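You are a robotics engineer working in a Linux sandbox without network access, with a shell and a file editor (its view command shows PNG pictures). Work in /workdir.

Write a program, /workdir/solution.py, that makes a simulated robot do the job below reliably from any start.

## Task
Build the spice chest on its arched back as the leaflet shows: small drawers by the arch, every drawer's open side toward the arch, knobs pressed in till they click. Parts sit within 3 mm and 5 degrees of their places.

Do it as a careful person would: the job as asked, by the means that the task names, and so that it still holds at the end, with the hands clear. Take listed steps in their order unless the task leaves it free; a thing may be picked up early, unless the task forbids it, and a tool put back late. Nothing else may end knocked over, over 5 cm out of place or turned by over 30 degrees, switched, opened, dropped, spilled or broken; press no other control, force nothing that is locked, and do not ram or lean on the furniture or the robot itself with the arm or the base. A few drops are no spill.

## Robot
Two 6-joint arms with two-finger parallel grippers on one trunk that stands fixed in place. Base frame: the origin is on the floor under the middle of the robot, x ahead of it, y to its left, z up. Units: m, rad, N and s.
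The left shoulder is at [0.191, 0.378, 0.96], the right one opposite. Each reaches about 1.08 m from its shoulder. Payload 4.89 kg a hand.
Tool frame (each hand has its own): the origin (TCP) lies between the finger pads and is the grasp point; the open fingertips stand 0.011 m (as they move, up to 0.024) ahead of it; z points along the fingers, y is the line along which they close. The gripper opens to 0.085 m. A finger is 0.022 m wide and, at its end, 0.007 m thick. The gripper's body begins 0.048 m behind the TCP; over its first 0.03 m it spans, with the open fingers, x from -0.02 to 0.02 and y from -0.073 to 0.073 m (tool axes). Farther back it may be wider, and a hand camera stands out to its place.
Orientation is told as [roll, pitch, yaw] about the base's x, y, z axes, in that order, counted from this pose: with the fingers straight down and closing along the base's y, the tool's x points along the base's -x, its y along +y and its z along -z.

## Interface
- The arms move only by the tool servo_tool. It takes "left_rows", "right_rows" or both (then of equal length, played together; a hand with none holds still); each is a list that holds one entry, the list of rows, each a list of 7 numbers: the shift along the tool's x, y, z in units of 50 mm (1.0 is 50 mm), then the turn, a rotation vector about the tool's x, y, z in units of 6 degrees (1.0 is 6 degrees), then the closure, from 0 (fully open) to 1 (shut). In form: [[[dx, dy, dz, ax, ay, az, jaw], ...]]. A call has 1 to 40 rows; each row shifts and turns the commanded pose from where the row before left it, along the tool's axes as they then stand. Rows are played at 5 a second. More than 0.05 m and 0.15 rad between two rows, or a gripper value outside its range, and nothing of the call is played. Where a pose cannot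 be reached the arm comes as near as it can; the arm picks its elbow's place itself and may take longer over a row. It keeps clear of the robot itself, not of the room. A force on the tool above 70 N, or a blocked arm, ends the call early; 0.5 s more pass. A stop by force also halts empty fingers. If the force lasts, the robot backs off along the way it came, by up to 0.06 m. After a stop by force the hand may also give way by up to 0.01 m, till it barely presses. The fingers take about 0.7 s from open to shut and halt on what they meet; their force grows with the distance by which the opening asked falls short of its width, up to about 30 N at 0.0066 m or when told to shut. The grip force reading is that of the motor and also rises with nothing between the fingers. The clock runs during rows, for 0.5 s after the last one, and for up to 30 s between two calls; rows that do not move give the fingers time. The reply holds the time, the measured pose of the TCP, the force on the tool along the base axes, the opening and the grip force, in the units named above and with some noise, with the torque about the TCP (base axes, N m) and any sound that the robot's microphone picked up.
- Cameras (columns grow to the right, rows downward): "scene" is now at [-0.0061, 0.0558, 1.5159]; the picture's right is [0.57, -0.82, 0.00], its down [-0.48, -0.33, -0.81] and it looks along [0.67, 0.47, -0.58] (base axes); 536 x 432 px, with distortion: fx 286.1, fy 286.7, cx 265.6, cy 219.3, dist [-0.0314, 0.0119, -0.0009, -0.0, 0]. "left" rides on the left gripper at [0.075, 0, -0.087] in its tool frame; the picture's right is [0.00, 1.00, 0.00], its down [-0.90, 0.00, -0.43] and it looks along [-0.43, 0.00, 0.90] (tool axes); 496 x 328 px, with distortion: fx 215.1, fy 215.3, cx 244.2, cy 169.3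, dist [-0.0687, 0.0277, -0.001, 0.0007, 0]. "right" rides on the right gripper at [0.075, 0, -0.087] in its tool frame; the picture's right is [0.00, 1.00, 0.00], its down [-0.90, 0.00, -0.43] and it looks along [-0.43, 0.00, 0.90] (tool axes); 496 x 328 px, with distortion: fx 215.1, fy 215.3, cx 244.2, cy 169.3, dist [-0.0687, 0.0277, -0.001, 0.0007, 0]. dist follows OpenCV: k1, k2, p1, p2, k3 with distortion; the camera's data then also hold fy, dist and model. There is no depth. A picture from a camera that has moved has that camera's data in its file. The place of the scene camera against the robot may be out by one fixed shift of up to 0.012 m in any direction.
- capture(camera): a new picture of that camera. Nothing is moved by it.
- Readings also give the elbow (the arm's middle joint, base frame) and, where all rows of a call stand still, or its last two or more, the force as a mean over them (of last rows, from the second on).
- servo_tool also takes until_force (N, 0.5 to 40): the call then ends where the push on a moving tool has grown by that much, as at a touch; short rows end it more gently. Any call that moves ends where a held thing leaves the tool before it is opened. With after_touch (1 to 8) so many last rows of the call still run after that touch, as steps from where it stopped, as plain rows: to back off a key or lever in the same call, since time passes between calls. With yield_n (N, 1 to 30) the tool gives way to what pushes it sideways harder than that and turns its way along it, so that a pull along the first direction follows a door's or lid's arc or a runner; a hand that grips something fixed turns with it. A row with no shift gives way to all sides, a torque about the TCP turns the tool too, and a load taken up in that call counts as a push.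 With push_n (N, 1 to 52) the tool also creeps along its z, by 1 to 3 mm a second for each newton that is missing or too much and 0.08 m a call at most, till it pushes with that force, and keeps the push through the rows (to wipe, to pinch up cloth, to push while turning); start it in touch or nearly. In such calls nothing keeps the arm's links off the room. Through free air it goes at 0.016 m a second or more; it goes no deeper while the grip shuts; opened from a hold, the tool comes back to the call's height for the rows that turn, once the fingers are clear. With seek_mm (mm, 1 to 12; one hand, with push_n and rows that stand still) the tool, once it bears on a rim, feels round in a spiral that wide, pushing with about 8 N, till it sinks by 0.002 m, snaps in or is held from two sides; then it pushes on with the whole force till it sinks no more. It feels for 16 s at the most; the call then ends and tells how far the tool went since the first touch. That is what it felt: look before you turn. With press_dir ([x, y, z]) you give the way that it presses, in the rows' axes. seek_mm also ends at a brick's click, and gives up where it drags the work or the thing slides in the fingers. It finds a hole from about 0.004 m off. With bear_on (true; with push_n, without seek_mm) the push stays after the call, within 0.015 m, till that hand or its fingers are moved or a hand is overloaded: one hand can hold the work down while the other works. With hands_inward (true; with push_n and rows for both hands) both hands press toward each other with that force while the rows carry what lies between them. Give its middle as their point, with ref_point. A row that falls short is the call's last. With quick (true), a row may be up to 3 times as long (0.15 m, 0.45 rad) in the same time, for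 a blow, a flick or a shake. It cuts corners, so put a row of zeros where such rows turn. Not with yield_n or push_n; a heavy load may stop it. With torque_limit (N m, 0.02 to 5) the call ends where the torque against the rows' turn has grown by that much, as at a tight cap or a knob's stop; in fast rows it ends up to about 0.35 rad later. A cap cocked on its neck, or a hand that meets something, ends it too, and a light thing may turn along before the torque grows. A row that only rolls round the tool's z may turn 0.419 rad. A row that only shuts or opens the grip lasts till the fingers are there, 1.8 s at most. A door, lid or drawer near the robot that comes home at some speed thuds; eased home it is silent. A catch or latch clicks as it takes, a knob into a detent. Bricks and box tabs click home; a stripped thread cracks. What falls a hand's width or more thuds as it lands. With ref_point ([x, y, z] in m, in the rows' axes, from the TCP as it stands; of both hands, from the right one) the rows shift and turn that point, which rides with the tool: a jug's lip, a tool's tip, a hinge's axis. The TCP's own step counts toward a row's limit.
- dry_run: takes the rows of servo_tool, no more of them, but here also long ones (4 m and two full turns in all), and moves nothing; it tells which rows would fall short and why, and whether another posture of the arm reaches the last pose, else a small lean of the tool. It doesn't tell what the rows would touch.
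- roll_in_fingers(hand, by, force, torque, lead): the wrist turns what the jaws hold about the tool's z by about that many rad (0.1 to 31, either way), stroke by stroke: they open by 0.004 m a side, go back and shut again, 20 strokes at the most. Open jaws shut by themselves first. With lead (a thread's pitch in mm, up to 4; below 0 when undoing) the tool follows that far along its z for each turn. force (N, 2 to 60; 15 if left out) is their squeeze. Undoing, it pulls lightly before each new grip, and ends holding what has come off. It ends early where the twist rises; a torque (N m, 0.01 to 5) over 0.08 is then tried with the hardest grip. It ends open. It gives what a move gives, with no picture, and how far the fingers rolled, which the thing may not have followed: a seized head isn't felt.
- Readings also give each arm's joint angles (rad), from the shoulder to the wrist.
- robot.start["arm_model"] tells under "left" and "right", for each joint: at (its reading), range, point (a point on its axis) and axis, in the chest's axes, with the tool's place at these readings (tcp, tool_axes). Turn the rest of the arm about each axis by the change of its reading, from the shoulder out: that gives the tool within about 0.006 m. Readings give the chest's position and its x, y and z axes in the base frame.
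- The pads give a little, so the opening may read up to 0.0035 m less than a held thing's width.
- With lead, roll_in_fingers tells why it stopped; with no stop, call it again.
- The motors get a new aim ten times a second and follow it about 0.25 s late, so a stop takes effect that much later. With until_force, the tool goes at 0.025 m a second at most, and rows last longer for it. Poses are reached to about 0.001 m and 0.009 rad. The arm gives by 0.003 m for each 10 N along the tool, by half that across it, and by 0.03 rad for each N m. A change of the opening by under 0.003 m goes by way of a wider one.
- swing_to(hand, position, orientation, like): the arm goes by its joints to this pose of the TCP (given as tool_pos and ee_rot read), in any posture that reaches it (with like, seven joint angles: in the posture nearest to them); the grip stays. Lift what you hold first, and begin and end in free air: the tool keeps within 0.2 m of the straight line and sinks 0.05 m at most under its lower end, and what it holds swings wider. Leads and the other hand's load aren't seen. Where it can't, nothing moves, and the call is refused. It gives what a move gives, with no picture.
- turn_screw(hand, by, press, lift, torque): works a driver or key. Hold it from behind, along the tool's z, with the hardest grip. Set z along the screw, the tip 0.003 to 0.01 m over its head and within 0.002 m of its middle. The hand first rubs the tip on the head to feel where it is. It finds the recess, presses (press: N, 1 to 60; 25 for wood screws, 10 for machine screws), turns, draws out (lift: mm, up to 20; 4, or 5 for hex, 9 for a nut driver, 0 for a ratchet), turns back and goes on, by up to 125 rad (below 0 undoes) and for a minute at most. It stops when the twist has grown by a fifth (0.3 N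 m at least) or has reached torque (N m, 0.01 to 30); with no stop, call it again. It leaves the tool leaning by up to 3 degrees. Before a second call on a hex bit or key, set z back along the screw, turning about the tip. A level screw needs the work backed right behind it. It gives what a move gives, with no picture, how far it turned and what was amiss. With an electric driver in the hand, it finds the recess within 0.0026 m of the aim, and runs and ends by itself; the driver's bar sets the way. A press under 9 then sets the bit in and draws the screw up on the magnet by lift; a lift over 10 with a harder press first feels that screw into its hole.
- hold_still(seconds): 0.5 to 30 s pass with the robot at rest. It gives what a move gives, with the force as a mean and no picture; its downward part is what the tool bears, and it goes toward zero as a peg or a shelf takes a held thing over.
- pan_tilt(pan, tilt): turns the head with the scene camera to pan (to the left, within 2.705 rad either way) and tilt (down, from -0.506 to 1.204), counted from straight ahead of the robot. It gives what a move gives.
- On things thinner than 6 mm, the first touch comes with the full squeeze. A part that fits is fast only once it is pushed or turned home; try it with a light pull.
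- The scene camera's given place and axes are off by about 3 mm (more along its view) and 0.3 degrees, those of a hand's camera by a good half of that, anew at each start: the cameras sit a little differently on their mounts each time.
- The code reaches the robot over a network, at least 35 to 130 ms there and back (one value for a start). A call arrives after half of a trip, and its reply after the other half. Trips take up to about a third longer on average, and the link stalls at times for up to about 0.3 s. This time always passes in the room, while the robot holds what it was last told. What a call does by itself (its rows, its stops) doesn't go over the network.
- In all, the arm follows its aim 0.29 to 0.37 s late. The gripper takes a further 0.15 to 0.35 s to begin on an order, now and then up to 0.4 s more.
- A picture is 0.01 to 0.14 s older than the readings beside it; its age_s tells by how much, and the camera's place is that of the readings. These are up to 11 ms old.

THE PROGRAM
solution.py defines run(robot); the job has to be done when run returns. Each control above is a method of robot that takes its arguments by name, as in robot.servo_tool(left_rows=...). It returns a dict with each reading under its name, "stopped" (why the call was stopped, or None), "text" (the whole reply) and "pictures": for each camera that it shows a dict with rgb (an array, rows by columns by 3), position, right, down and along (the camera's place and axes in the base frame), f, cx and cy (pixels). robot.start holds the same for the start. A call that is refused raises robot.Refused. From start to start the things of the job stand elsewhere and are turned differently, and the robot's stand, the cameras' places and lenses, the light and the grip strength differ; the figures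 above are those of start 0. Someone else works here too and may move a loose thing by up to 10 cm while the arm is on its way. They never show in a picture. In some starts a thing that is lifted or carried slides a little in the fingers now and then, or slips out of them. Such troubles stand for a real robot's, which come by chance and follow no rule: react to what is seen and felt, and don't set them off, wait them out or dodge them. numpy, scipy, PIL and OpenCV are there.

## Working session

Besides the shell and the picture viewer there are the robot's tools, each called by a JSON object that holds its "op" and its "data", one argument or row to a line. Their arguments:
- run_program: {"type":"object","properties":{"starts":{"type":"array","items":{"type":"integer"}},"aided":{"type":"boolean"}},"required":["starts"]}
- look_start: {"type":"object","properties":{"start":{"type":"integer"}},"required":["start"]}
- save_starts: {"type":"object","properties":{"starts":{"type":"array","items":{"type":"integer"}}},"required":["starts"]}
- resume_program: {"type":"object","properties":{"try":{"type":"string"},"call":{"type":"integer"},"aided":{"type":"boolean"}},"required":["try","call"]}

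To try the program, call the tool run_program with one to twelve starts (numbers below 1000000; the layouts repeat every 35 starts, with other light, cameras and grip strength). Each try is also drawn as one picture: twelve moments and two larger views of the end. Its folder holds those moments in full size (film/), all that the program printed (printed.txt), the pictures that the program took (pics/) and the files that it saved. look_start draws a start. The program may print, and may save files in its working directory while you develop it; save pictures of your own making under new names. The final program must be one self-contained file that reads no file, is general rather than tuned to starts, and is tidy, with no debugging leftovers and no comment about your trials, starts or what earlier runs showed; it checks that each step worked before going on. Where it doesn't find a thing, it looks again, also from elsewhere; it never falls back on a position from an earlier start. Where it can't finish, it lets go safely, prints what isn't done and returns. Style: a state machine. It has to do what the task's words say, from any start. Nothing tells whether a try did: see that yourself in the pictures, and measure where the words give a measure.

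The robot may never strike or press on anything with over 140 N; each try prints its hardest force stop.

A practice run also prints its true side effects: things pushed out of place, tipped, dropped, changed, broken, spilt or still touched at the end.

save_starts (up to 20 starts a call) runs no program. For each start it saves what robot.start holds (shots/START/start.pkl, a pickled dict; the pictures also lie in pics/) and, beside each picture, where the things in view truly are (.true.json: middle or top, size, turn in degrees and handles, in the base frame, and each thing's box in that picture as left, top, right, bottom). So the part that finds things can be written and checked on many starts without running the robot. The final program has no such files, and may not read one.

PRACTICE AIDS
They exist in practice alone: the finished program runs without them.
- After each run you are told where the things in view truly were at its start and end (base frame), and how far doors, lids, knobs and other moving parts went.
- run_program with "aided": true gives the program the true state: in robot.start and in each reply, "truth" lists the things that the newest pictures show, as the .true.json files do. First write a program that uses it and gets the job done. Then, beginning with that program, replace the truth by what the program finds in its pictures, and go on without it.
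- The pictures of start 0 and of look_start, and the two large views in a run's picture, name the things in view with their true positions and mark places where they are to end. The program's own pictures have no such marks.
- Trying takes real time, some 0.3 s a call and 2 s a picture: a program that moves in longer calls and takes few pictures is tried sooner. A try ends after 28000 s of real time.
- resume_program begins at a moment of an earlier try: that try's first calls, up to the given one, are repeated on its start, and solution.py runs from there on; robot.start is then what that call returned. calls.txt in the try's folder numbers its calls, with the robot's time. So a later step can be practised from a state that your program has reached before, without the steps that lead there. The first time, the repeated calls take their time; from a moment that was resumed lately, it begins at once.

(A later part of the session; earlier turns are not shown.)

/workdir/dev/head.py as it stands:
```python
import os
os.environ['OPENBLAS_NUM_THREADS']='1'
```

```bash
cd /workdir && for s in 53 57; do grep -v '^  #' runs/025_start$s/log.txt | grep -v -E 'orient|choose|select|dispatch|found|carry|pick' | sed -n '/>> align/,/>> check grooved/p' | cut -c1-150; echo; done
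```

```text
>> align side cpu22
   at [1.3 0.1 28.8]mm [-9 13 8]mrad slid [0.7 -0.0 0.5]mm [-1 3 -1]mrad chest (762.9 50.8 749.0) yaw 2.60 ti sup 0.93 408 0.93 475
>> enter side cpu23
   h [-0.7 -0.3 4.7]mm [8 1 -0]mrad 
   at [-0.2 -0.1 4.7]mm [16 -1 3]mrad slid [0.6 0.1 0.4]mm [7 0 -1]mrad chest (763.0 50.6 749.0) yaw 2.40 ti sup 0.95 288 0.91 222
>> slide_home side cpu23
   h [-0.5 -0.1 -0.0]mm [16 -1 3]mrad 
   h [-0.4 -0.1 0.1]mm [16 -1 3]mrad *
>> check side cpu23
   sits side -0.1 [0.2 -0.1 -0.1]mm [0 0 2]mrad sup 0.92 311 chest 0.95
   grasped side left cost 0.00 (700.4 362.3 780.9) yaw 89.59 tilt 0.29 w 0.0118 [0.6 0.1 0.1]mm [0 0 -1]mrad sup 0.97 129
>> align side cpu24
   at [-0.9 0.5 28.6]mm [4 -1 1]mrad slid [0.3 -0.0 0.1]mm [1 1 -1]mrad chest (763.4 50.4 748.9) yaw 2.50 ti sup 0.96 275 0.94 596
>> enter side cpu24
   h [0.8 1.0 12.1]mm [-1 1 1]mrad *
   at [0.5 0.6 15.8]mm [-7 0 1]mrad slid [0.4 -0.2 -0.0]mm [-3 0 -1]mrad chest (763.3 50.5 748.9) yaw 2.53 ti sup 0.95 180 0.94 290
   h [0.4 0.8 12.1]mm [4 0 1]mrad *
   at [0.3 1.9 17.2]mm [-1 -0 1]mrad slid [0.3 -0.3 0.2]mm [-6 2 -0]mrad chest (763.3 50.4 748.9) yaw 2.50 ti sup 0.96 180 0.95 302
   h [0.1 -0.3 3.0]mm [4 6 3]mrad 
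   at [0.3 -0.6 3.0]mm [3 3 -1]mrad slid [0.4 -0.4 0.3]mm [-7 -1 -1]mrad chest (763.5 50.7 748.9) yaw 2.68 ti sup 0.95 184 0.91 246
>> slide_home side cpu25
   h [0.5 -1.2 0.5]mm [8 -1 -1]mrad 
   h [0.5 -1.0 0.5]mm [5 -1 -1]mrad *
>> check plain dovetailed board cpu25
   sits side 0.4 [-0.2 -0.3 0.3]mm [-3 1 1]mrad sup 0.87 339 chest 0.90
   grasped plain dovetailed board left cost 0.00 (745.6 362.0 780.6) yaw 90.01 tilt 0.12 w 0.0123 [0.1 -0.1 -0.0]mm [0 0 2]mrad sup 0.87 132
>> align plain dovetailed board cpu25
   at [1.2 1.7 87.4]mm [11 -1 1]mrad slid [-0.6 -0.0 0.8]mm [6 -0 -3]mrad chest (762.8 50.5 748.9) yaw 2.47 ti sup 0.87 404 0.86 1290
>> enter plain dovetailed board cpu26
   h [-0.5 -0.8 66.3]mm [-4 3 -0]mrad *
   at [-0.3 0.3 78.1]mm [-4 7 2]mrad slid [-0.5 -0.2 0.5]mm [7 3 -0]mrad chest (762.7 50.1 749.0) yaw 2.50 ti sup 0.85 191 0.88 676
   h [-0.5 0.9 61.9]mm [4 -4 1]mrad 
   at [-0.1 0.8 62.1]mm [2 -2 4]mrad slid [-0.5 -0.2 0.7]mm [4 5 1]mrad chest (762.5 50.2 748.9) yaw 2.41 ti sup 0.85 222 0.87 571
>> slide_home plain dovetailed board cpu26
   h [0.6 1.1 0.1]mm [3 3 5]mrad *
   h [0.4 1.0 0.1]mm [2 3 3]mrad *
>> check grooved dovetailed board cpu26
>> align grooved dovetailed board cpu27
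   at [1.4 -1.6 87.9]mm [3 6 11]mrad slid [-0.4 -0.2 0.3]mm [1 -3 -0]mrad chest (762.7 50.6 748.7) yaw 2.48 ti sup 0.89 402 0.90 1605
>> enter grooved dovetailed board cpu28
   h [-0.4 -0.8 63.1]mm [3 -4 1]mrad 
   at [-0.4 -0.8 62.6]mm [-4 -4 -3]mrad slid [-0.2 -0.4 -0.2]mm [-6 -4 -3]mrad chest (762.6 50.7 748.8) yaw 2.53 ti sup 0.87 286 0.88 958
>> slide_home grooved dovetailed board cpu28
   h [-0.5 -0.4 -0.2]mm [-4 -0 -3]mrad *
   h [0.3 -0.2 -0.0]mm [-4 -0 -3]mrad *
>> check shelf cpu28
   sits grooved  -0.4 [0.7 -0.0 -0.7]mm [-18 -3 -1]mrad sup 0.91 381 chest 0.89
   grasped shelf left cost 0.00 (835.9 361.8 780.8) yaw -89.99 tilt 0.12 w 0.0098 [-0.1 0.2 -0.0]mm [-0 0 3]mrad sup 0.91 139
>> align shelf cpu28
   at [-1.6 1.2 87.2]mm [0 -5 -7]mrad slid [-0.4 -0.2 0.6]mm [-1 6 -2]mrad chest (762.6 51.4 748.8) yaw 2.51 ti sup 0.89 184 0.87 1749
>> enter shelf cpu29
   h [-1.5 0.3 62.6]mm [-4 3 0]mrad 
   at [-2.3 0.7 62.3]mm [2 1 -1]mrad slid [-0.7 -0.0 0.2]mm [4 4 -2]mrad chest (763.0 51.3 748.7) yaw 2.57 ti sup 0.90 221 0.81 1051
>> slide_home shelf cpu30
   h [-0.9 -0.3 0.4]mm [4 -2 -1]mrad *
   h [-0.9 -0.1 0.4]mm [4 -1 -1]mrad *
>> check divider cpu30
   sits shelf -0.2 [-0.7 0.2 -0.4]mm [2 3 -1]mrad sup 0.88 278 chest 0.81
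   grasped divider left cost 0.00 (880.4 407.1 780.8) yaw 89.32 tilt 0.29 w 0.008 [0.4 -0.3 0.0]mm [-0 0 -6]mrad sup 0.71 82
>> align divider cpu30
   at [-0.8 -0.7 87.0]mm [-4 6 -2]mrad slid [-0.2 0.1 -1.2]mm [-1 2 5]mrad chest (762.9 51.3 749.0) yaw 2.49 ti sup 0.84 139 0.84 2568
>> enter divider cpu31
   h [0.1 -0.4 61.7]mm [-1 -1 -2]mrad 
>> slide_home divider cpu31
   h [0.0 -0.8 -0.6]mm [-1 1 -2]mrad *
   h [0.0 -0.6 -0.6]mm [-1 1 -2]mrad *
>> check divider cpu31
   sits divider -0.5 [0.1 -0.7 -0.6]mm [-0 -3 -5]mrad sup 0.72 124 chest 0.79
   grasped divider left cost 0.00 (880.1 316.9 780.8) yaw 90.22 tilt 0.01 w 0.0079 [0.6 -0.1 0.0]mm [-0 0 -16]mrad sup 0.87 82
>> align divider cpu31
   at [0.6 -2.2 86.9]mm [5 -8 9]mrad slid [-0.3 0.0 1.0]mm [3 -0 4]mrad chest (762.6 51.1 749.0) yaw 2.62 ti sup 0.89 157 0.79 2477
>> enter divider cpu32
   h [1.2 0.8 62.8]mm [-2 2 -1]mrad 
>> slide_home divider cpu32
   h [0.2 -0.4 -0.2]mm [-2 2 -3]mrad *
   h [0.3 -0.1 -0.2]mm [-7 1 -3]mrad *
>> check small drawer cpu32
   sits divider -0.3 [-0.5 0.0 -0.3]mm [-1 -1 -5]mrad sup 0.68 122 chest 0.82
   grasped small drawer right cost 0.00 (757.5 -287.0 774.7) yaw -108.91 tilt 0.18 w 0.0561 [-0.2 0.1 -0.1]mm [-1 0 -10]mrad sup 0.72 124
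>> align small drawer cpu32
   at [-0.1 -0.1 85.6]mm [1 -7 3]mrad slid [-0.6 0.6 -0.1]mm [9 -4 4]mrad chest (762.7 51.6 749.1) yaw 2.54 ti sup 0.76 316 0.84 2528
>> enter small drawer cpu33
   h [0.7 -0.6 63.0]mm [1 2 -6]mrad 
>> slide_home small drawer cpu33
   h [0.4 -1.1 12.5]mm [-1 1 -2]mrad 
>> check small drawer cpu33
   sits small dr -0.9 [0.5 -0.3 -1.0]mm [0 3 -4]mrad sup 0.77 169 chest 0.83
   grasped small drawer left cost 0.00 (760.4 -87.7 774.3) yaw -82.89 tilt 0.13 w 0.0557 [-0.1 0.4 -0.5]mm [-1 0 -2]mrad sup 0.92 103
>> align small drawer cpu34
   at [-0.9 0.6 85.9]mm [7 3 -2]mrad slid [-0.0 0.1 1.3]mm [7 1 -0]mrad chest (762.8 50.9 748.9) yaw 2.59 ti sup 0.77 307 0.79 2559
>> enter small drawer cpu34
   h [-0.2 0.1 61.7]mm [-2 -6 7]mrad 
>> slide_home small drawer cpu34
   h [0.7 -0.3 16.6]mm [-2 -4 7]mrad 
>> check small drawer cpu34
   sits small dr -1.0 [0.6 -0.7 -1.0]mm [-4 2 -2]mrad sup 0.78 169 chest 0.81
   grasped small drawer right cost 0.00 (762.4 -169.8 774.5) yaw 84.10 tilt 0.29 w 0.056 [0.6 -0.2 -0.2]mm [-0 0 5]mrad sup 0.74 100
>> align small drawer cpu35
   at [0.1 -0.4 85.6]mm [6 4 -5]mrad slid [-0.4 -0.2 -0.2]mm [11 6 -3]mrad chest (762.4 51.0 749.0) yaw 2.56 ti sup 0.82 307 0.80 2716
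>> enter small drawer cpu35
   h [-0.0 0.1 62.5]mm [-4 -4 5]mrad 
>> slide_home small drawer cpu35
   h [-0.7 -0.1 14.8]mm [-4 -4 5]mrad 
>> check wide drawer cpu35
   sits small dr -1.6 [-0.8 -0.1 -1.6]mm [9 0 -0]mrad sup 0.81 159 chest 0.84
   grasped wide drawer right cost 0.00 (653.6 -167.9 775.0) yaw -93.20 tilt 0.06 w 0.0498 [-0.2 0.3 0.1]mm [0 1 2]mrad sup 0.60 170
>> align wide drawer cpu36
   at [0.3 -1.2 88.4]mm [-8 4 6]mrad slid [-0.3 -0.1 -0.6]mm [-3 1 2]mrad chest (762.8 51.2 748.9) yaw 2.69 ti sup 0.78 466 0.75 2175
>> enter wide drawer cpu36
   h [-0.5 0.2 62.5]mm [-4 -3 -3]mrad 
   at [-0.5 0.1 62.0]mm [5 -4 -4]mrad slid [-0.3 0.0 -1.2]mm [5 1 1]mrad chest (762.8 51.3 748.8) yaw 2.67 ti sup 0.87 224 0.73 1127
>> slide_home wide drawer cpu37
   h [-0.5 -0.5 11.1]mm [5 -4 -4]mrad 
>> check knob cpu37
   sits wide dra 0.7 [-0.5 0.5 0.2]mm [14 -5 5]mrad sup 0.63 342 chest 0.73
   grasped knob right cost 1.10 (883.3 -239.7 748.0) yaw 81.61 tilt 76.00 w 0.0207 [0.2 -0.1 0.5]mm [-0 19 5]mrad sup 0.77 173
>> align knob cpu37
   at [2.0 -0.2 25.0]mm [2 -1 12]mrad slid [0.0 1.2 -0.7]mm [9 0 0]mrad chest (762.7 51.1 748.9) yaw 2.47 ti sup 0.68 66 0.73 2048
>> enter knob cpu38
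   h [-1.1 0.8 1.9]mm [-6 0 -8]mrad 
>> slide_home knob cpu38
   h [-0.8 0.4 -0.2]mm [-8 -2 -7]mrad 
   h [-0.3 -0.5 -0.2]mm [-19 -4 -9]mrad 
>> check knob cpu38
   sits knob 0.8 [-0.2 -0.7 0.8]mm [-0 0 -0]mrad sup 0.82 56 chest 0.72
   grasped knob right cost 0.19 (889.2 -121.3 754.8) yaw 1.04 tilt 0.28 w 0.0203 [0.5 0.6 0.0]mm [0 -0 1]mrad sup 0.91 43
>> align knob cpu39
   at [1.1 -2.2 27.3]mm [-1 14 -10]mrad slid [-0.6 0.0 -1.1]mm [0 9 -0]mrad chest (762.6 51.3 748.9) yaw 2.60 ti sup 0.91 59 0.75 2564
>> enter knob cpu39
   h [-0.2 0.0 2.3]mm [-3 -4 -1]mrad 
>> slide_home knob cpu39
   h [-0.4 0.3 0.6]mm [-3 -1 -2]mrad *
   h [0.5 0.1 0.3]mm [-1 -6 -1]mrad 
>> check knob cpu39
   sits knob 0.5 [0.3 0.0 0.5]mm [-1 0 -0]mrad sup 0.92 62 chest 0.72
   grasped knob right cost 0.00 (902.1 -172.8 755.1) yaw 0.92 tilt 0.11 w 0.02 [0.4 0.4 0.0]mm [-0 0 0]mrad sup 0.86 44
>> align knob cpu40
   at [0.0 -1.8 24.9]mm [0 18 5]mrad slid [-0.5 -0.2 0.5]mm [-2 19 -0]mrad chest (762.5 51.2 748.9) yaw 2.43 ti sup 0.91 63 0.73 2033
>> enter knob cpu40
   h [0.4 0.6 1.7]mm [-2 -5 -2]mrad 
>> slide_home knob cpu40
   h [0.5 0.6 0.7]mm [0 -3 -2]mrad *
   h [0.6 0.7 0.6]mm [1 -7 -2]mrad 
>> check knob cpu40
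   sits knob 0.5 [0.3 0.6 0.5]mm [-1 1 0]mrad sup 0.93 64 chest 0.76
   grasped knob right cost 0.19 (936.2 -77.8 755.0) yaw -1.15 tilt 0.28 w 0.0204 [0.3 0.7 0.0]mm [-0 0 -0]mrad sup 0.90 44
>> align knob cpu41
   at [1.4 -0.8 25.5]mm [-8 21 0]mrad slid [-0.4 -0.3 -0.1]mm [-2 21 -0]mrad chest (762.8 51.3 748.8) yaw 2.49 ti sup 0.89 53 0.72 2536
>> enter knob cpu42
   h [-0.7 -0.4 1.8]mm [-5 -4 -0]mrad 
>> slide_home knob cpu42
   h [-0.1 -0.3 0.5]mm [-3 -4 0]mrad 
   h [0.2 -0.2 0.3]mm [-3 -7 0]mrad 
>> check None cpu42
   sits knob 0.4 [-0.7 0.1 0.4]mm [0 -0 -0]mrad sup 0.92 60 chest 0.73
>> inspect None cpu42
   sits side 0.3 [0.3 -0.2 0.1]mm [-1 3 1]mrad sup 0.82 478 chest 0.78
   sits side 0.3 [0.1 -0.2 0.0]mm [-0 -4 -1]mrad sup 0.91 368 chest 0.78
   sits plain do 0.4 [-1.2 0.1 -0.3]mm [-3 7 -3]mrad sup 0.76 398 chest 0.78
   sits grooved  -0.7 [0.2 0.4 -0.9]mm [-2 -2 1]mrad sup 0.80 515 chest 0.78
   sits shelf 1.1 [-0.7 -0.7 0.1]mm [1 11 -12]mrad sup 0.84 417 chest 0.78
   sits divider -0.4 [0.1 0.1 -0.4]mm [-1 -1 3]mrad sup 0.90 132 chest 0.78
   sits divider -0.8 [-0.2 -0.2 -0.8]mm [1 1 4]mrad sup 0.75 129 chest 0.78
   sits small dr -1.6 [0.5 -0.6 -1.7]mm [-4 -1 0]mrad sup 0.84 217 chest 0.78
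   sits small dr -1.7 [1.1 0.1 -1.9]mm [1 8 -0]mrad sup 0.80 208 chest 0.78
   sits small dr -1.6 [0.4 0.6 -1.7]mm [-4 5 1]mrad sup 0.78 210 chest 0.78
   sits wide dra -0.6 [-0.7 0.6 -1.0]mm [19 -4 1]mrad sup 0.85 468 chest 0.78
   sits knob 0.5 [-0.4 -0.5 0.5]mm [0 -0 -0]mrad sup 0.97 114 chest 0.78
   sits knob -0.1 [0.8 0.3 -0.1]mm [1 0 0]mrad sup 0.97 98 chest 0.78
   sits knob 0.1 [0.2 0.8 0.1]mm [-0 2 0]mrad sup 0.96 110 chest 0.78
   sits knob 0.4 [-0.8 0.1 0.4]mm [1 1 -0]mrad sup 0.96 104 chest 0.78
>> withdraw None cpu44
!! The spice chest is built.

>> align side cpu19
   at [-0.5 -1.3 29.0]mm [-9 3 6]mrad slid [0.3 -0.2 0.5]mm [-7 -2 2]mrad chest (763.2 48.1 748.7) yaw 68.19 t sup 0.94 547 0.95 470
>> enter side cpu19
   h [0.4 -0.1 2.6]mm [2 3 4]mrad 
   at [0.3 0.2 2.6]mm [2 7 1]mrad slid [0.2 -0.1 0.6]mm [-6 2 -1]mrad chest (763.2 48.3 748.8) yaw 68.15 t sup 0.87 292 0.95 205
>> slide_home side cpu19
   h [0.2 0.3 -0.0]mm [3 5 1]mrad 
   h [0.2 0.3 -0.1]mm [3 7 1]mrad *
>> check side cpu19
   sits side 0.3 [0.4 0.5 0.1]mm [6 2 1]mrad sup 0.94 427 chest 0.97
   grasped side left cost 0.00 (700.3 311.9 780.8) yaw 90.30 tilt 0.04 w 0.0118 [0.0 0.1 0.1]mm [0 -0 -1]mrad sup 0.97 127
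>> align side cpu20
   at [-0.9 -1.1 26.8]mm [7 0 -8]mrad slid [-0.0 0.0 0.7]mm [5 -4 -2]mrad chest (763.1 48.0 748.7) yaw 68.24 t sup 0.86 359 0.93 813
>> enter side cpu20
   h [1.0 -0.6 12.4]mm [-0 -2 3]mrad *
   at [-0.7 0.2 15.3]mm [-0 3 1]mrad slid [-0.2 0.1 0.3]mm [7 3 -1]mrad chest (763.2 47.8 748.8) yaw 68.36 t sup 0.90 204 0.91 356
   h [1.0 -0.5 12.0]mm [4 -3 1]mrad *
   at [1.2 -0.7 16.2]mm [5 -2 3]mrad slid [-0.2 0.1 0.1]mm [8 5 -1]mrad chest (763.2 48.1 748.9) yaw 68.30 t sup 0.91 205 0.89 369
   h [-0.0 -1.4 11.9]mm [3 5 3]mrad *
   at [-0.4 -1.1 16.4]mm [2 5 2]mrad slid [-0.1 0.2 0.3]mm [10 3 -1]mrad chest (763.2 47.8 748.8) yaw 68.30 t sup 0.90 206 0.91 364
   h [1.0 -0.5 12.1]mm [-3 -8 3]mrad *
   at [-0.0 -1.0 16.4]mm [-3 0 0]mrad slid [-0.3 0.2 0.4]mm [9 11 -2]mrad chest (763.3 47.8 748.9) yaw 68.38 t sup 0.92 201 0.90 359
   h [-0.4 0.1 4.2]mm [7 4 -1]mrad 
   at [0.2 0.1 3.9]mm [9 3 -1]mrad slid [-0.2 0.2 0.2]mm [11 10 -2]mrad chest (763.0 48.0 748.9) yaw 68.33 t sup 0.89 177 0.91 380
>> slide_home side cpu21
   h [0.0 0.6 -0.3]mm [7 1 1]mrad 
   h [0.0 0.6 -0.3]mm [7 1 1]mrad *
>> check plain dovetailed board cpu21
   sits side -0.3 [-0.2 0.2 -0.4]mm [-0 0 -1]mrad sup 0.88 311 chest 0.92
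   grasped plain dovetailed board left cost 0.00 (745.6 311.4 780.6) yaw 90.18 tilt 0.04 w 0.012 [-0.6 -0.1 -0.1]mm [0 0 2]mrad sup 0.90 132
>> align plain dovetailed board cpu21
   at [1.1 0.8 86.7]mm [12 -3 -6]mrad slid [0.5 0.1 -0.4]mm [8 6 -6]mrad chest (763.0 48.0 748.7) yaw 68.40 t sup 0.91 359 0.87 1299
>> enter plain dovetailed board cpu22
   h [0.5 1.2 69.3]mm [4 3 3]mrad *
   at [-0.2 1.4 74.6]mm [-1 -14 3]mrad slid [0.9 -0.1 -0.5]mm [4 -11 -6]mrad chest (762.8 48.1 748.9) yaw 68.40 t sup 0.90 195 0.92 762
   h [-0.5 1.1 68.2]mm [2 -4 1]mrad *
   at [0.4 0.5 75.5]mm [-3 -26 3]mrad slid [1.0 -0.1 -0.4]mm [-1 -33 -5]mrad chest (762.8 47.9 748.9) yaw 68.34 t sup 0.89 197 0.93 783
   h [0.1 -1.2 63.1]mm [2 -3 -4]mrad 
   at [0.3 -1.1 62.5]mm [4 -1 -4]mrad slid [0.8 -0.1 -0.9]mm [1 -32 -7]mrad chest (762.8 47.7 749.0) yaw 68.25 t sup 0.90 238 0.90 789
>> slide_home plain dovetailed board cpu23
   h [2.1 -1.4 -0.6]mm [3 -0 -6]mrad *
   h [2.1 -1.4 -0.7]mm [3 -0 -6]mrad 
>> check grooved dovetailed board cpu23
>> align grooved dovetailed board cpu23
   at [0.1 0.6 85.6]mm [9 -3 1]mrad slid [-0.2 0.1 0.7]mm [0 -4 0]mrad chest (764.7 47.8 748.6) yaw 68.35 t sup 0.87 473 0.89 1650
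>> enter grooved dovetailed board cpu24
   h [0.1 0.5 62.3]mm [2 2 1]mrad 
   at [-0.0 0.4 61.9]mm [-3 6 -3]mrad slid [-0.3 -0.2 0.4]mm [-4 -1 -3]mrad chest (764.5 47.8 748.7) yaw 68.40 t sup 0.85 285 0.91 1017
>> slide_home grooved dovetailed board cpu24
   h [-0.4 0.5 0.0]mm [-1 4 -5]mrad *
   h [-0.4 0.5 0.0]mm [-1 4 -5]mrad *
>> check shelf cpu24
   sits grooved  -0.5 [-0.3 0.2 -0.6]mm [-8 -1 -2]mrad sup 0.88 396 chest 0.89
   grasped shelf left cost 0.00 (834.9 312.1 780.8) yaw -90.50 tilt 0.29 w 0.0101 [-0.2 0.3 -0.0]mm [-0 -0 1]mrad sup 0.93 139
>> align shelf cpu25
   at [-1.3 1.4 86.7]mm [-0 7 4]mrad slid [-0.3 -0.2 1.0]mm [-3 2 -1]mrad chest (764.8 47.8 748.6) yaw 68.33 t sup 0.89 320 0.84 1951
>> enter shelf cpu26
   h [0.5 -0.5 62.6]mm [4 0 4]mrad 
   at [0.4 -0.3 62.3]mm [6 -2 0]mrad slid [-0.3 0.1 0.9]mm [-2 -0 -4]mrad chest (764.8 47.8 748.9) yaw 68.39 t sup 0.89 224 0.83 1202
>> slide_home shelf cpu26
   h [-0.3 0.1 -0.0]mm [6 -2 0]mrad *
   h [0.2 0.3 -0.1]mm [6 -2 0]mrad *
>> check divider cpu26
   sits shelf -0.1 [-0.1 0.3 -0.2]mm [-2 1 1]mrad sup 0.92 278 chest 0.89
   grasped divider left cost 0.00 (879.7 356.9 780.7) yaw 89.78 tilt 0.00 w 0.0082 [0.2 -0.6 0.0]mm [-0 0 9]mrad sup 0.83 82
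>> align divider cpu26
   at [-1.6 0.5 87.3]mm [-2 -6 -2]mrad slid [-0.2 -0.1 1.8]mm [-2 -15 2]mrad chest (764.5 48.1 748.9) yaw 68.37 t sup 0.87 159 0.86 2656
>> enter divider cpu27
   h [-0.9 0.1 70.4]mm [-4 4 7]mrad *
   at [-0.2 0.7 74.5]mm [-7 15 5]mrad slid [-0.8 -0.1 2.7]mm [-4 -3 1]mrad chest (764.7 47.9 748.9) yaw 68.40 t sup 0.91 118 0.82 1627
   h [-0.1 0.6 62.0]mm [-2 -1 -4]mrad 
>> slide_home divider cpu27
   h [-0.5 0.7 1.6]mm [2 1 -3]mrad *
   h [-0.2 0.7 1.6]mm [4 1 -3]mrad *
>> check divider cpu27
   sits divider 0.6 [-0.3 -0.2 0.6]mm [-1 -1 0]mrad sup 0.67 124 chest 0.83
   grasped divider left cost 0.00 (879.7 266.8 780.8) yaw 90.22 tilt 0.11 w 0.0079 [0.2 -0.3 0.0]mm [-0 0 -0]mrad sup 0.89 82
>> align divider cpu28
   at [1.9 0.3 86.8]mm [-5 1 5]mrad slid [-0.3 0.1 0.2]mm [1 -4 3]mrad chest (764.8 48.0 748.9) yaw 68.40 t sup 0.89 185 0.88 2470
>> enter divider cpu28
   h [-0.6 -1.1 62.2]mm [5 3 3]mrad 
>> slide_home divider cpu29
   h [-1.0 -0.3 0.2]mm [4 2 5]mrad *
   h [-1.0 -0.5 0.2]mm [4 2 5]mrad *
>> check small drawer cpu29
   sits divider -0.0 [-0.6 -0.2 -0.1]mm [-0 2 -0]mrad sup 0.59 122 chest 0.87
   grasped small drawer right cost 0.00 (712.7 -138.5 774.3) yaw -77.11 tilt 0.14 w 0.056 [0.0 0.3 -0.3]mm [-1 -0 1]mrad sup 0.89 99
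>> align small drawer cpu29
   at [-0.5 -0.2 86.7]mm [3 -1 -3]mrad slid [-0.1 -0.4 0.1]mm [4 5 -5]mrad chest (765.2 48.1 748.9) yaw 68.27 t sup 0.82 321 0.87 2387
>> enter small drawer cpu30
   h [0.0 0.5 62.1]mm [3 -1 -3]mrad 
>> slide_home small drawer cpu30
   h [0.6 0.5 13.2]mm [3 -1 -3]mrad 
>> check small drawer cpu30
   sits small dr -1.1 [0.3 0.5 -1.1]mm [-3 -2 2]mrad sup 0.77 170 chest 0.85
   grasped small drawer right cost 0.00 (737.7 -416.2 774.2) yaw -17.99 tilt 0.18 w 0.0498 [0.3 0.1 -0.4]mm [0 1 -0]mrad sup 0.93 90
>> align small drawer cpu30
   at [0.2 -1.4 88.8]mm [-11 -2 -1]mrad slid [-1.1 -0.1 0.5]mm [-3 -6 3]mrad chest (765.2 47.8 748.7) yaw 68.29 t sup 0.86 294 0.86 2443
>> enter small drawer cpu31
   h [-0.3 -0.9 62.5]mm [6 3 -0]mrad 
>> slide_home small drawer cpu31
   h [-0.4 -0.1 15.0]mm [4 3 -0]mrad 
>> check small drawer cpu31
   sits small dr -0.9 [-0.8 0.8 -0.9]mm [-1 1 0]mrad sup 0.75 169 chest 0.86
   grasped small drawer right cost 0.00 (760.9 -244.6 774.5) yaw 82.67 tilt 0.01 w 0.0556 [-0.0 0.2 -0.1]mm [0 0 8]mrad sup 0.73 99
>> align small drawer cpu32
   at [1.7 1.9 84.1]mm [-7 7 -3]mrad slid [0.1 0.2 -0.4]mm [-9 3 -4]mrad chest (765.1 48.3 748.9) yaw 68.35 t sup 0.77 307 0.82 2488
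>> enter small drawer cpu33
   h [0.7 -0.5 63.4]mm [-6 -3 -3]mrad 
>> slide_home small drawer cpu33
   h [-0.0 0.2 13.5]mm [-6 -3 -3]mrad 
>> check wide drawer cpu33
   sits small dr -1.0 [-0.5 0.9 -1.1]mm [4 -3 -0]mrad sup 0.76 169 chest 0.82
   grasped wide drawer right cost 0.00 (631.7 -183.5 774.2) yaw 90.73 tilt 0.20 w 0.0495 [0.2 -0.2 -0.3]mm [-0 2 -1]mrad sup 0.93 170
>> align wide drawer cpu33
   at [-0.5 -0.3 85.4]mm [-2 -2 8]mrad slid [0.1 -0.0 1.9]mm [-2 -5 4]mrad chest (765.0 48.1 748.6) yaw 68.23 t sup 0.80 444 0.77 2161
>> recover wide drawer cpu34
>> align wide drawer cpu34
   at [-1.5 -0.5 84.9]mm [3 4 -2]mrad slid [-0.2 0.2 -0.6]mm [3 1 0]mrad chest (764.9 48.2 748.6) yaw 68.25 t sup 0.86 340 0.74 1972
>> enter wide drawer cpu34
   h [1.0 -0.9 62.7]mm [7 -3 -0]mrad 
   at [0.9 -0.9 62.2]mm [12 -10 -4]mrad slid [0.0 0.4 -0.9]mm [8 -5 -0]mrad chest (764.8 48.5 748.9) yaw 68.40 t sup 0.78 191 0.70 1195
>> slide_home wide drawer cpu34
   h [0.0 -0.8 14.6]mm [12 -10 -6]mrad 
>> check knob cpu34
   sits wide dra -0.2 [0.3 -0.1 -0.4]mm [5 -2 -0]mrad sup 0.83 347 chest 0.74
   grasped knob right cost 0.00 (840.5 -225.5 766.9) yaw 0.63 tilt 0.00 w 0.0203 [0.1 0.4 0.0]mm [-0 0 0]mrad sup 0.91 38
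>> align knob cpu35
   at [0.8 0.4 26.2]mm [5 19 -2]mrad slid [-0.1 0.2 0.3]mm [0 24 -0]mrad chest (765.0 48.2 748.8) yaw 68.17 t sup 0.85 51 0.73 2450
>> enter knob cpu35
   h [0.2 0.9 1.8]mm [4 -2 -1]mrad 
>> slide_home knob cpu35
   h [0.4 0.9 0.1]mm [4 -2 -1]mrad 
   h [1.2 1.0 0.0]mm [4 -6 -2]mrad 
>> check knob cpu35
   sits knob 0.9 [0.5 1.0 0.9]mm [-0 1 -0]mrad sup 0.91 64 chest 0.73
   grasped knob right cost 0.00 (887.5 -166.4 754.9) yaw -0.15 tilt 0.52 w 0.0207 [0.2 0.1 0.0]mm [-0 -0 0]mrad sup 0.89 44
>> align knob cpu36
   at [-1.6 -1.5 28.0]mm [-5 4 1]mrad slid [-1.6 -0.1 -0.2]mm [-1 9 0]mrad chest (765.1 48.1 748.8) yaw 68.19 t sup 0.87 61 0.77 2530
>> enter knob cpu37
   h [-0.2 0.5 1.6]mm [3 2 1]mrad 
>> slide_home knob cpu37
   h [-0.4 0.8 0.6]mm [7 0 1]mrad 
   h [0.2 1.1 0.3]mm [3 1 2]mrad 
>> check knob cpu37
   sits knob 0.8 [-0.0 0.9 0.8]mm [-0 1 -0]mrad sup 0.92 64 chest 0.76
   grasped knob right cost 0.00 (910.1 -292.5 754.9) yaw -0.11 tilt 0.40 w 0.0208 [-0.1 0.3 0.0]mm [0 0 -0]mrad sup 0.86 44
>> align knob cpu38
   at [0.9 -0.1 27.2]mm [-1 16 -6]mrad slid [-0.3 -0.2 -0.3]mm [-1 20 0]mrad chest (765.0 48.3 748.8) yaw 68.13 t sup 0.91 54 0.77 2957
>> enter knob cpu38
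   h [-0.1 0.4 3.1]mm [-3 -1 5]mrad 
>> slide_home knob cpu38
   h [0.3 -0.0 0.4]mm [1 -1 5]mrad *
   h [0.4 0.1 0.2]mm [-1 -4 5]mrad 
>> check knob cpu38
   sits knob 0.5 [-0.0 -0.1 0.4]mm [-0 1 0]mrad sup 0.91 64 chest 0.73
>> survey knob cpu38
   grasped knob right cost 0.19 (949.1 -150.2 754.9) yaw 0.52 tilt 0.01 w 0.0203 [0.0 0.2 0.0]mm [-0 0 0]mrad sup 0.90 44
>> align knob cpu39
   at [-2.4 -0.4 26.9]mm [1 11 -1]mrad slid [0.5 0.2 0.3]mm [1 11 0]mrad chest (764.8 48.4 748.9) yaw 68.10 t sup 0.88 54 0.73 2637
>> enter knob cpu40
   h [-0.0 -1.2 4.2]mm [1 2 -1]mrad 
>> slide_home knob cpu40
   h [0.3 -0.6 0.3]mm [-1 2 -2]mrad 
   h [0.6 -0.3 0.2]mm [1 -3 -1]mrad 
>> check None cpu40
   sits knob 0.4 [0.1 0.1 0.4]mm [-1 1 0]mrad sup 0.92 60 chest 0.71
>> inspect None cpu40
   sits side 0.5 [0.5 0.1 0.4]mm [-3 -0 -1]mrad sup 0.83 403 chest 0.77
   sits side 0.1 [0.5 -0.1 0.0]mm [3 -0 3]mrad sup 0.86 387 chest 0.77
   sits plain do 1.0 [0.3 0.7 1.0]mm [-7 0 -2]mrad sup 0.73 401 chest 0.77
   sits grooved  1.5 [-0.2 0.1 1.1]mm [0 4 1]mrad sup 0.84 654 chest 0.77
   sits shelf 4.1 [-0.9 0.6 4.0]mm [-5 -1 2]mrad sup 0.72 422 chest 0.77
   sits divider 1.8 [0.1 -0.1 1.7]mm [-0 -1 1]mrad sup 0.76 81 chest 0.77
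   sits divider 0.0 [-0.2 -0.2 0.0]mm [0 -0 3]mrad sup 0.86 117 chest 0.77
   sits small dr -0.8 [0.8 -0.0 -0.9]mm [-2 2 -2]mrad sup 0.75 214 chest 0.77
   sits small dr -1.1 [0.8 0.4 -1.1]mm [7 -2 -4]mrad sup 0.81 216 chest 0.77
   sits small dr -1.1 [-0.1 0.3 -1.1]mm [6 -2 -2]mrad sup 0.77 221 chest 0.77
   sits wide dra -0.3 [0.1 -0.1 -0.4]mm [2 -1 0]mrad sup 0.89 345 chest 0.77
   sits knob 0.8 [0.5 0.8 0.8]mm [2 2 0]mrad sup 0.94 112 chest 0.77
   sits knob 0.7 [-0.2 0.8 0.7]mm [-1 2 -0]mrad sup 0.93 114 chest 0.77
   sits knob 0.5 [-0.4 0.0 0.5]mm [-0 -0 -0]mrad sup 0.97 112 chest 0.77
   sits knob 0.5 [0.2 -0.1 0.4]mm [1 1 -0]mrad sup 0.95 102 chest 0.77
>> withdraw None cpu43
!! The spice chest is built.
```

```bash
cd /workdir && ls dev/src && wc -l dev/src/* && cat dev/mk.sh && cat dev/ed.py
```

```text
10_geometry.py
20_parts.py
30_arms.py
40_views.py
50_fitting.py
60_bench.py
65_strays.py
70_finding.py
80_grasps.py
90_job.py
   156 dev/src/10_geometry.py
   206 dev/src/20_parts.py
   211 dev/src/30_arms.py
    95 dev/src/40_views.py
   130 dev/src/50_fitting.py
   174 dev/src/60_bench.py
   105 dev/src/65_strays.py
   340 dev/src/70_finding.py
   232 dev/src/80_grasps.py
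   575 dev/src/90_job.py
  2224 total
#!/bin/sh
cd /workdir && cat dev/head.py dev/src/*.py dev/hooks.py "$@" > solution.py && python3 -c "import solution"
import glob
def F(f): return glob.glob(f'/workdir/dev/src/{f}*.py')[0] if len(f)<4 else f
def sub(f,a,b):
    f=F(f); s=open(f).read(); assert s.count(a)==1,(f,a,s.count(a)); open(f,'w').write(s.replace(a,b))
def span(f,a,b,new):
    f=F(f); s=open(f).read(); assert s.count(a)==1,(f,a,s.count(a)); i=s.index(a); j=s.index(b,i+1) if b else len(s); open(f,'w').write(s[:i]+new+s[j:])
```

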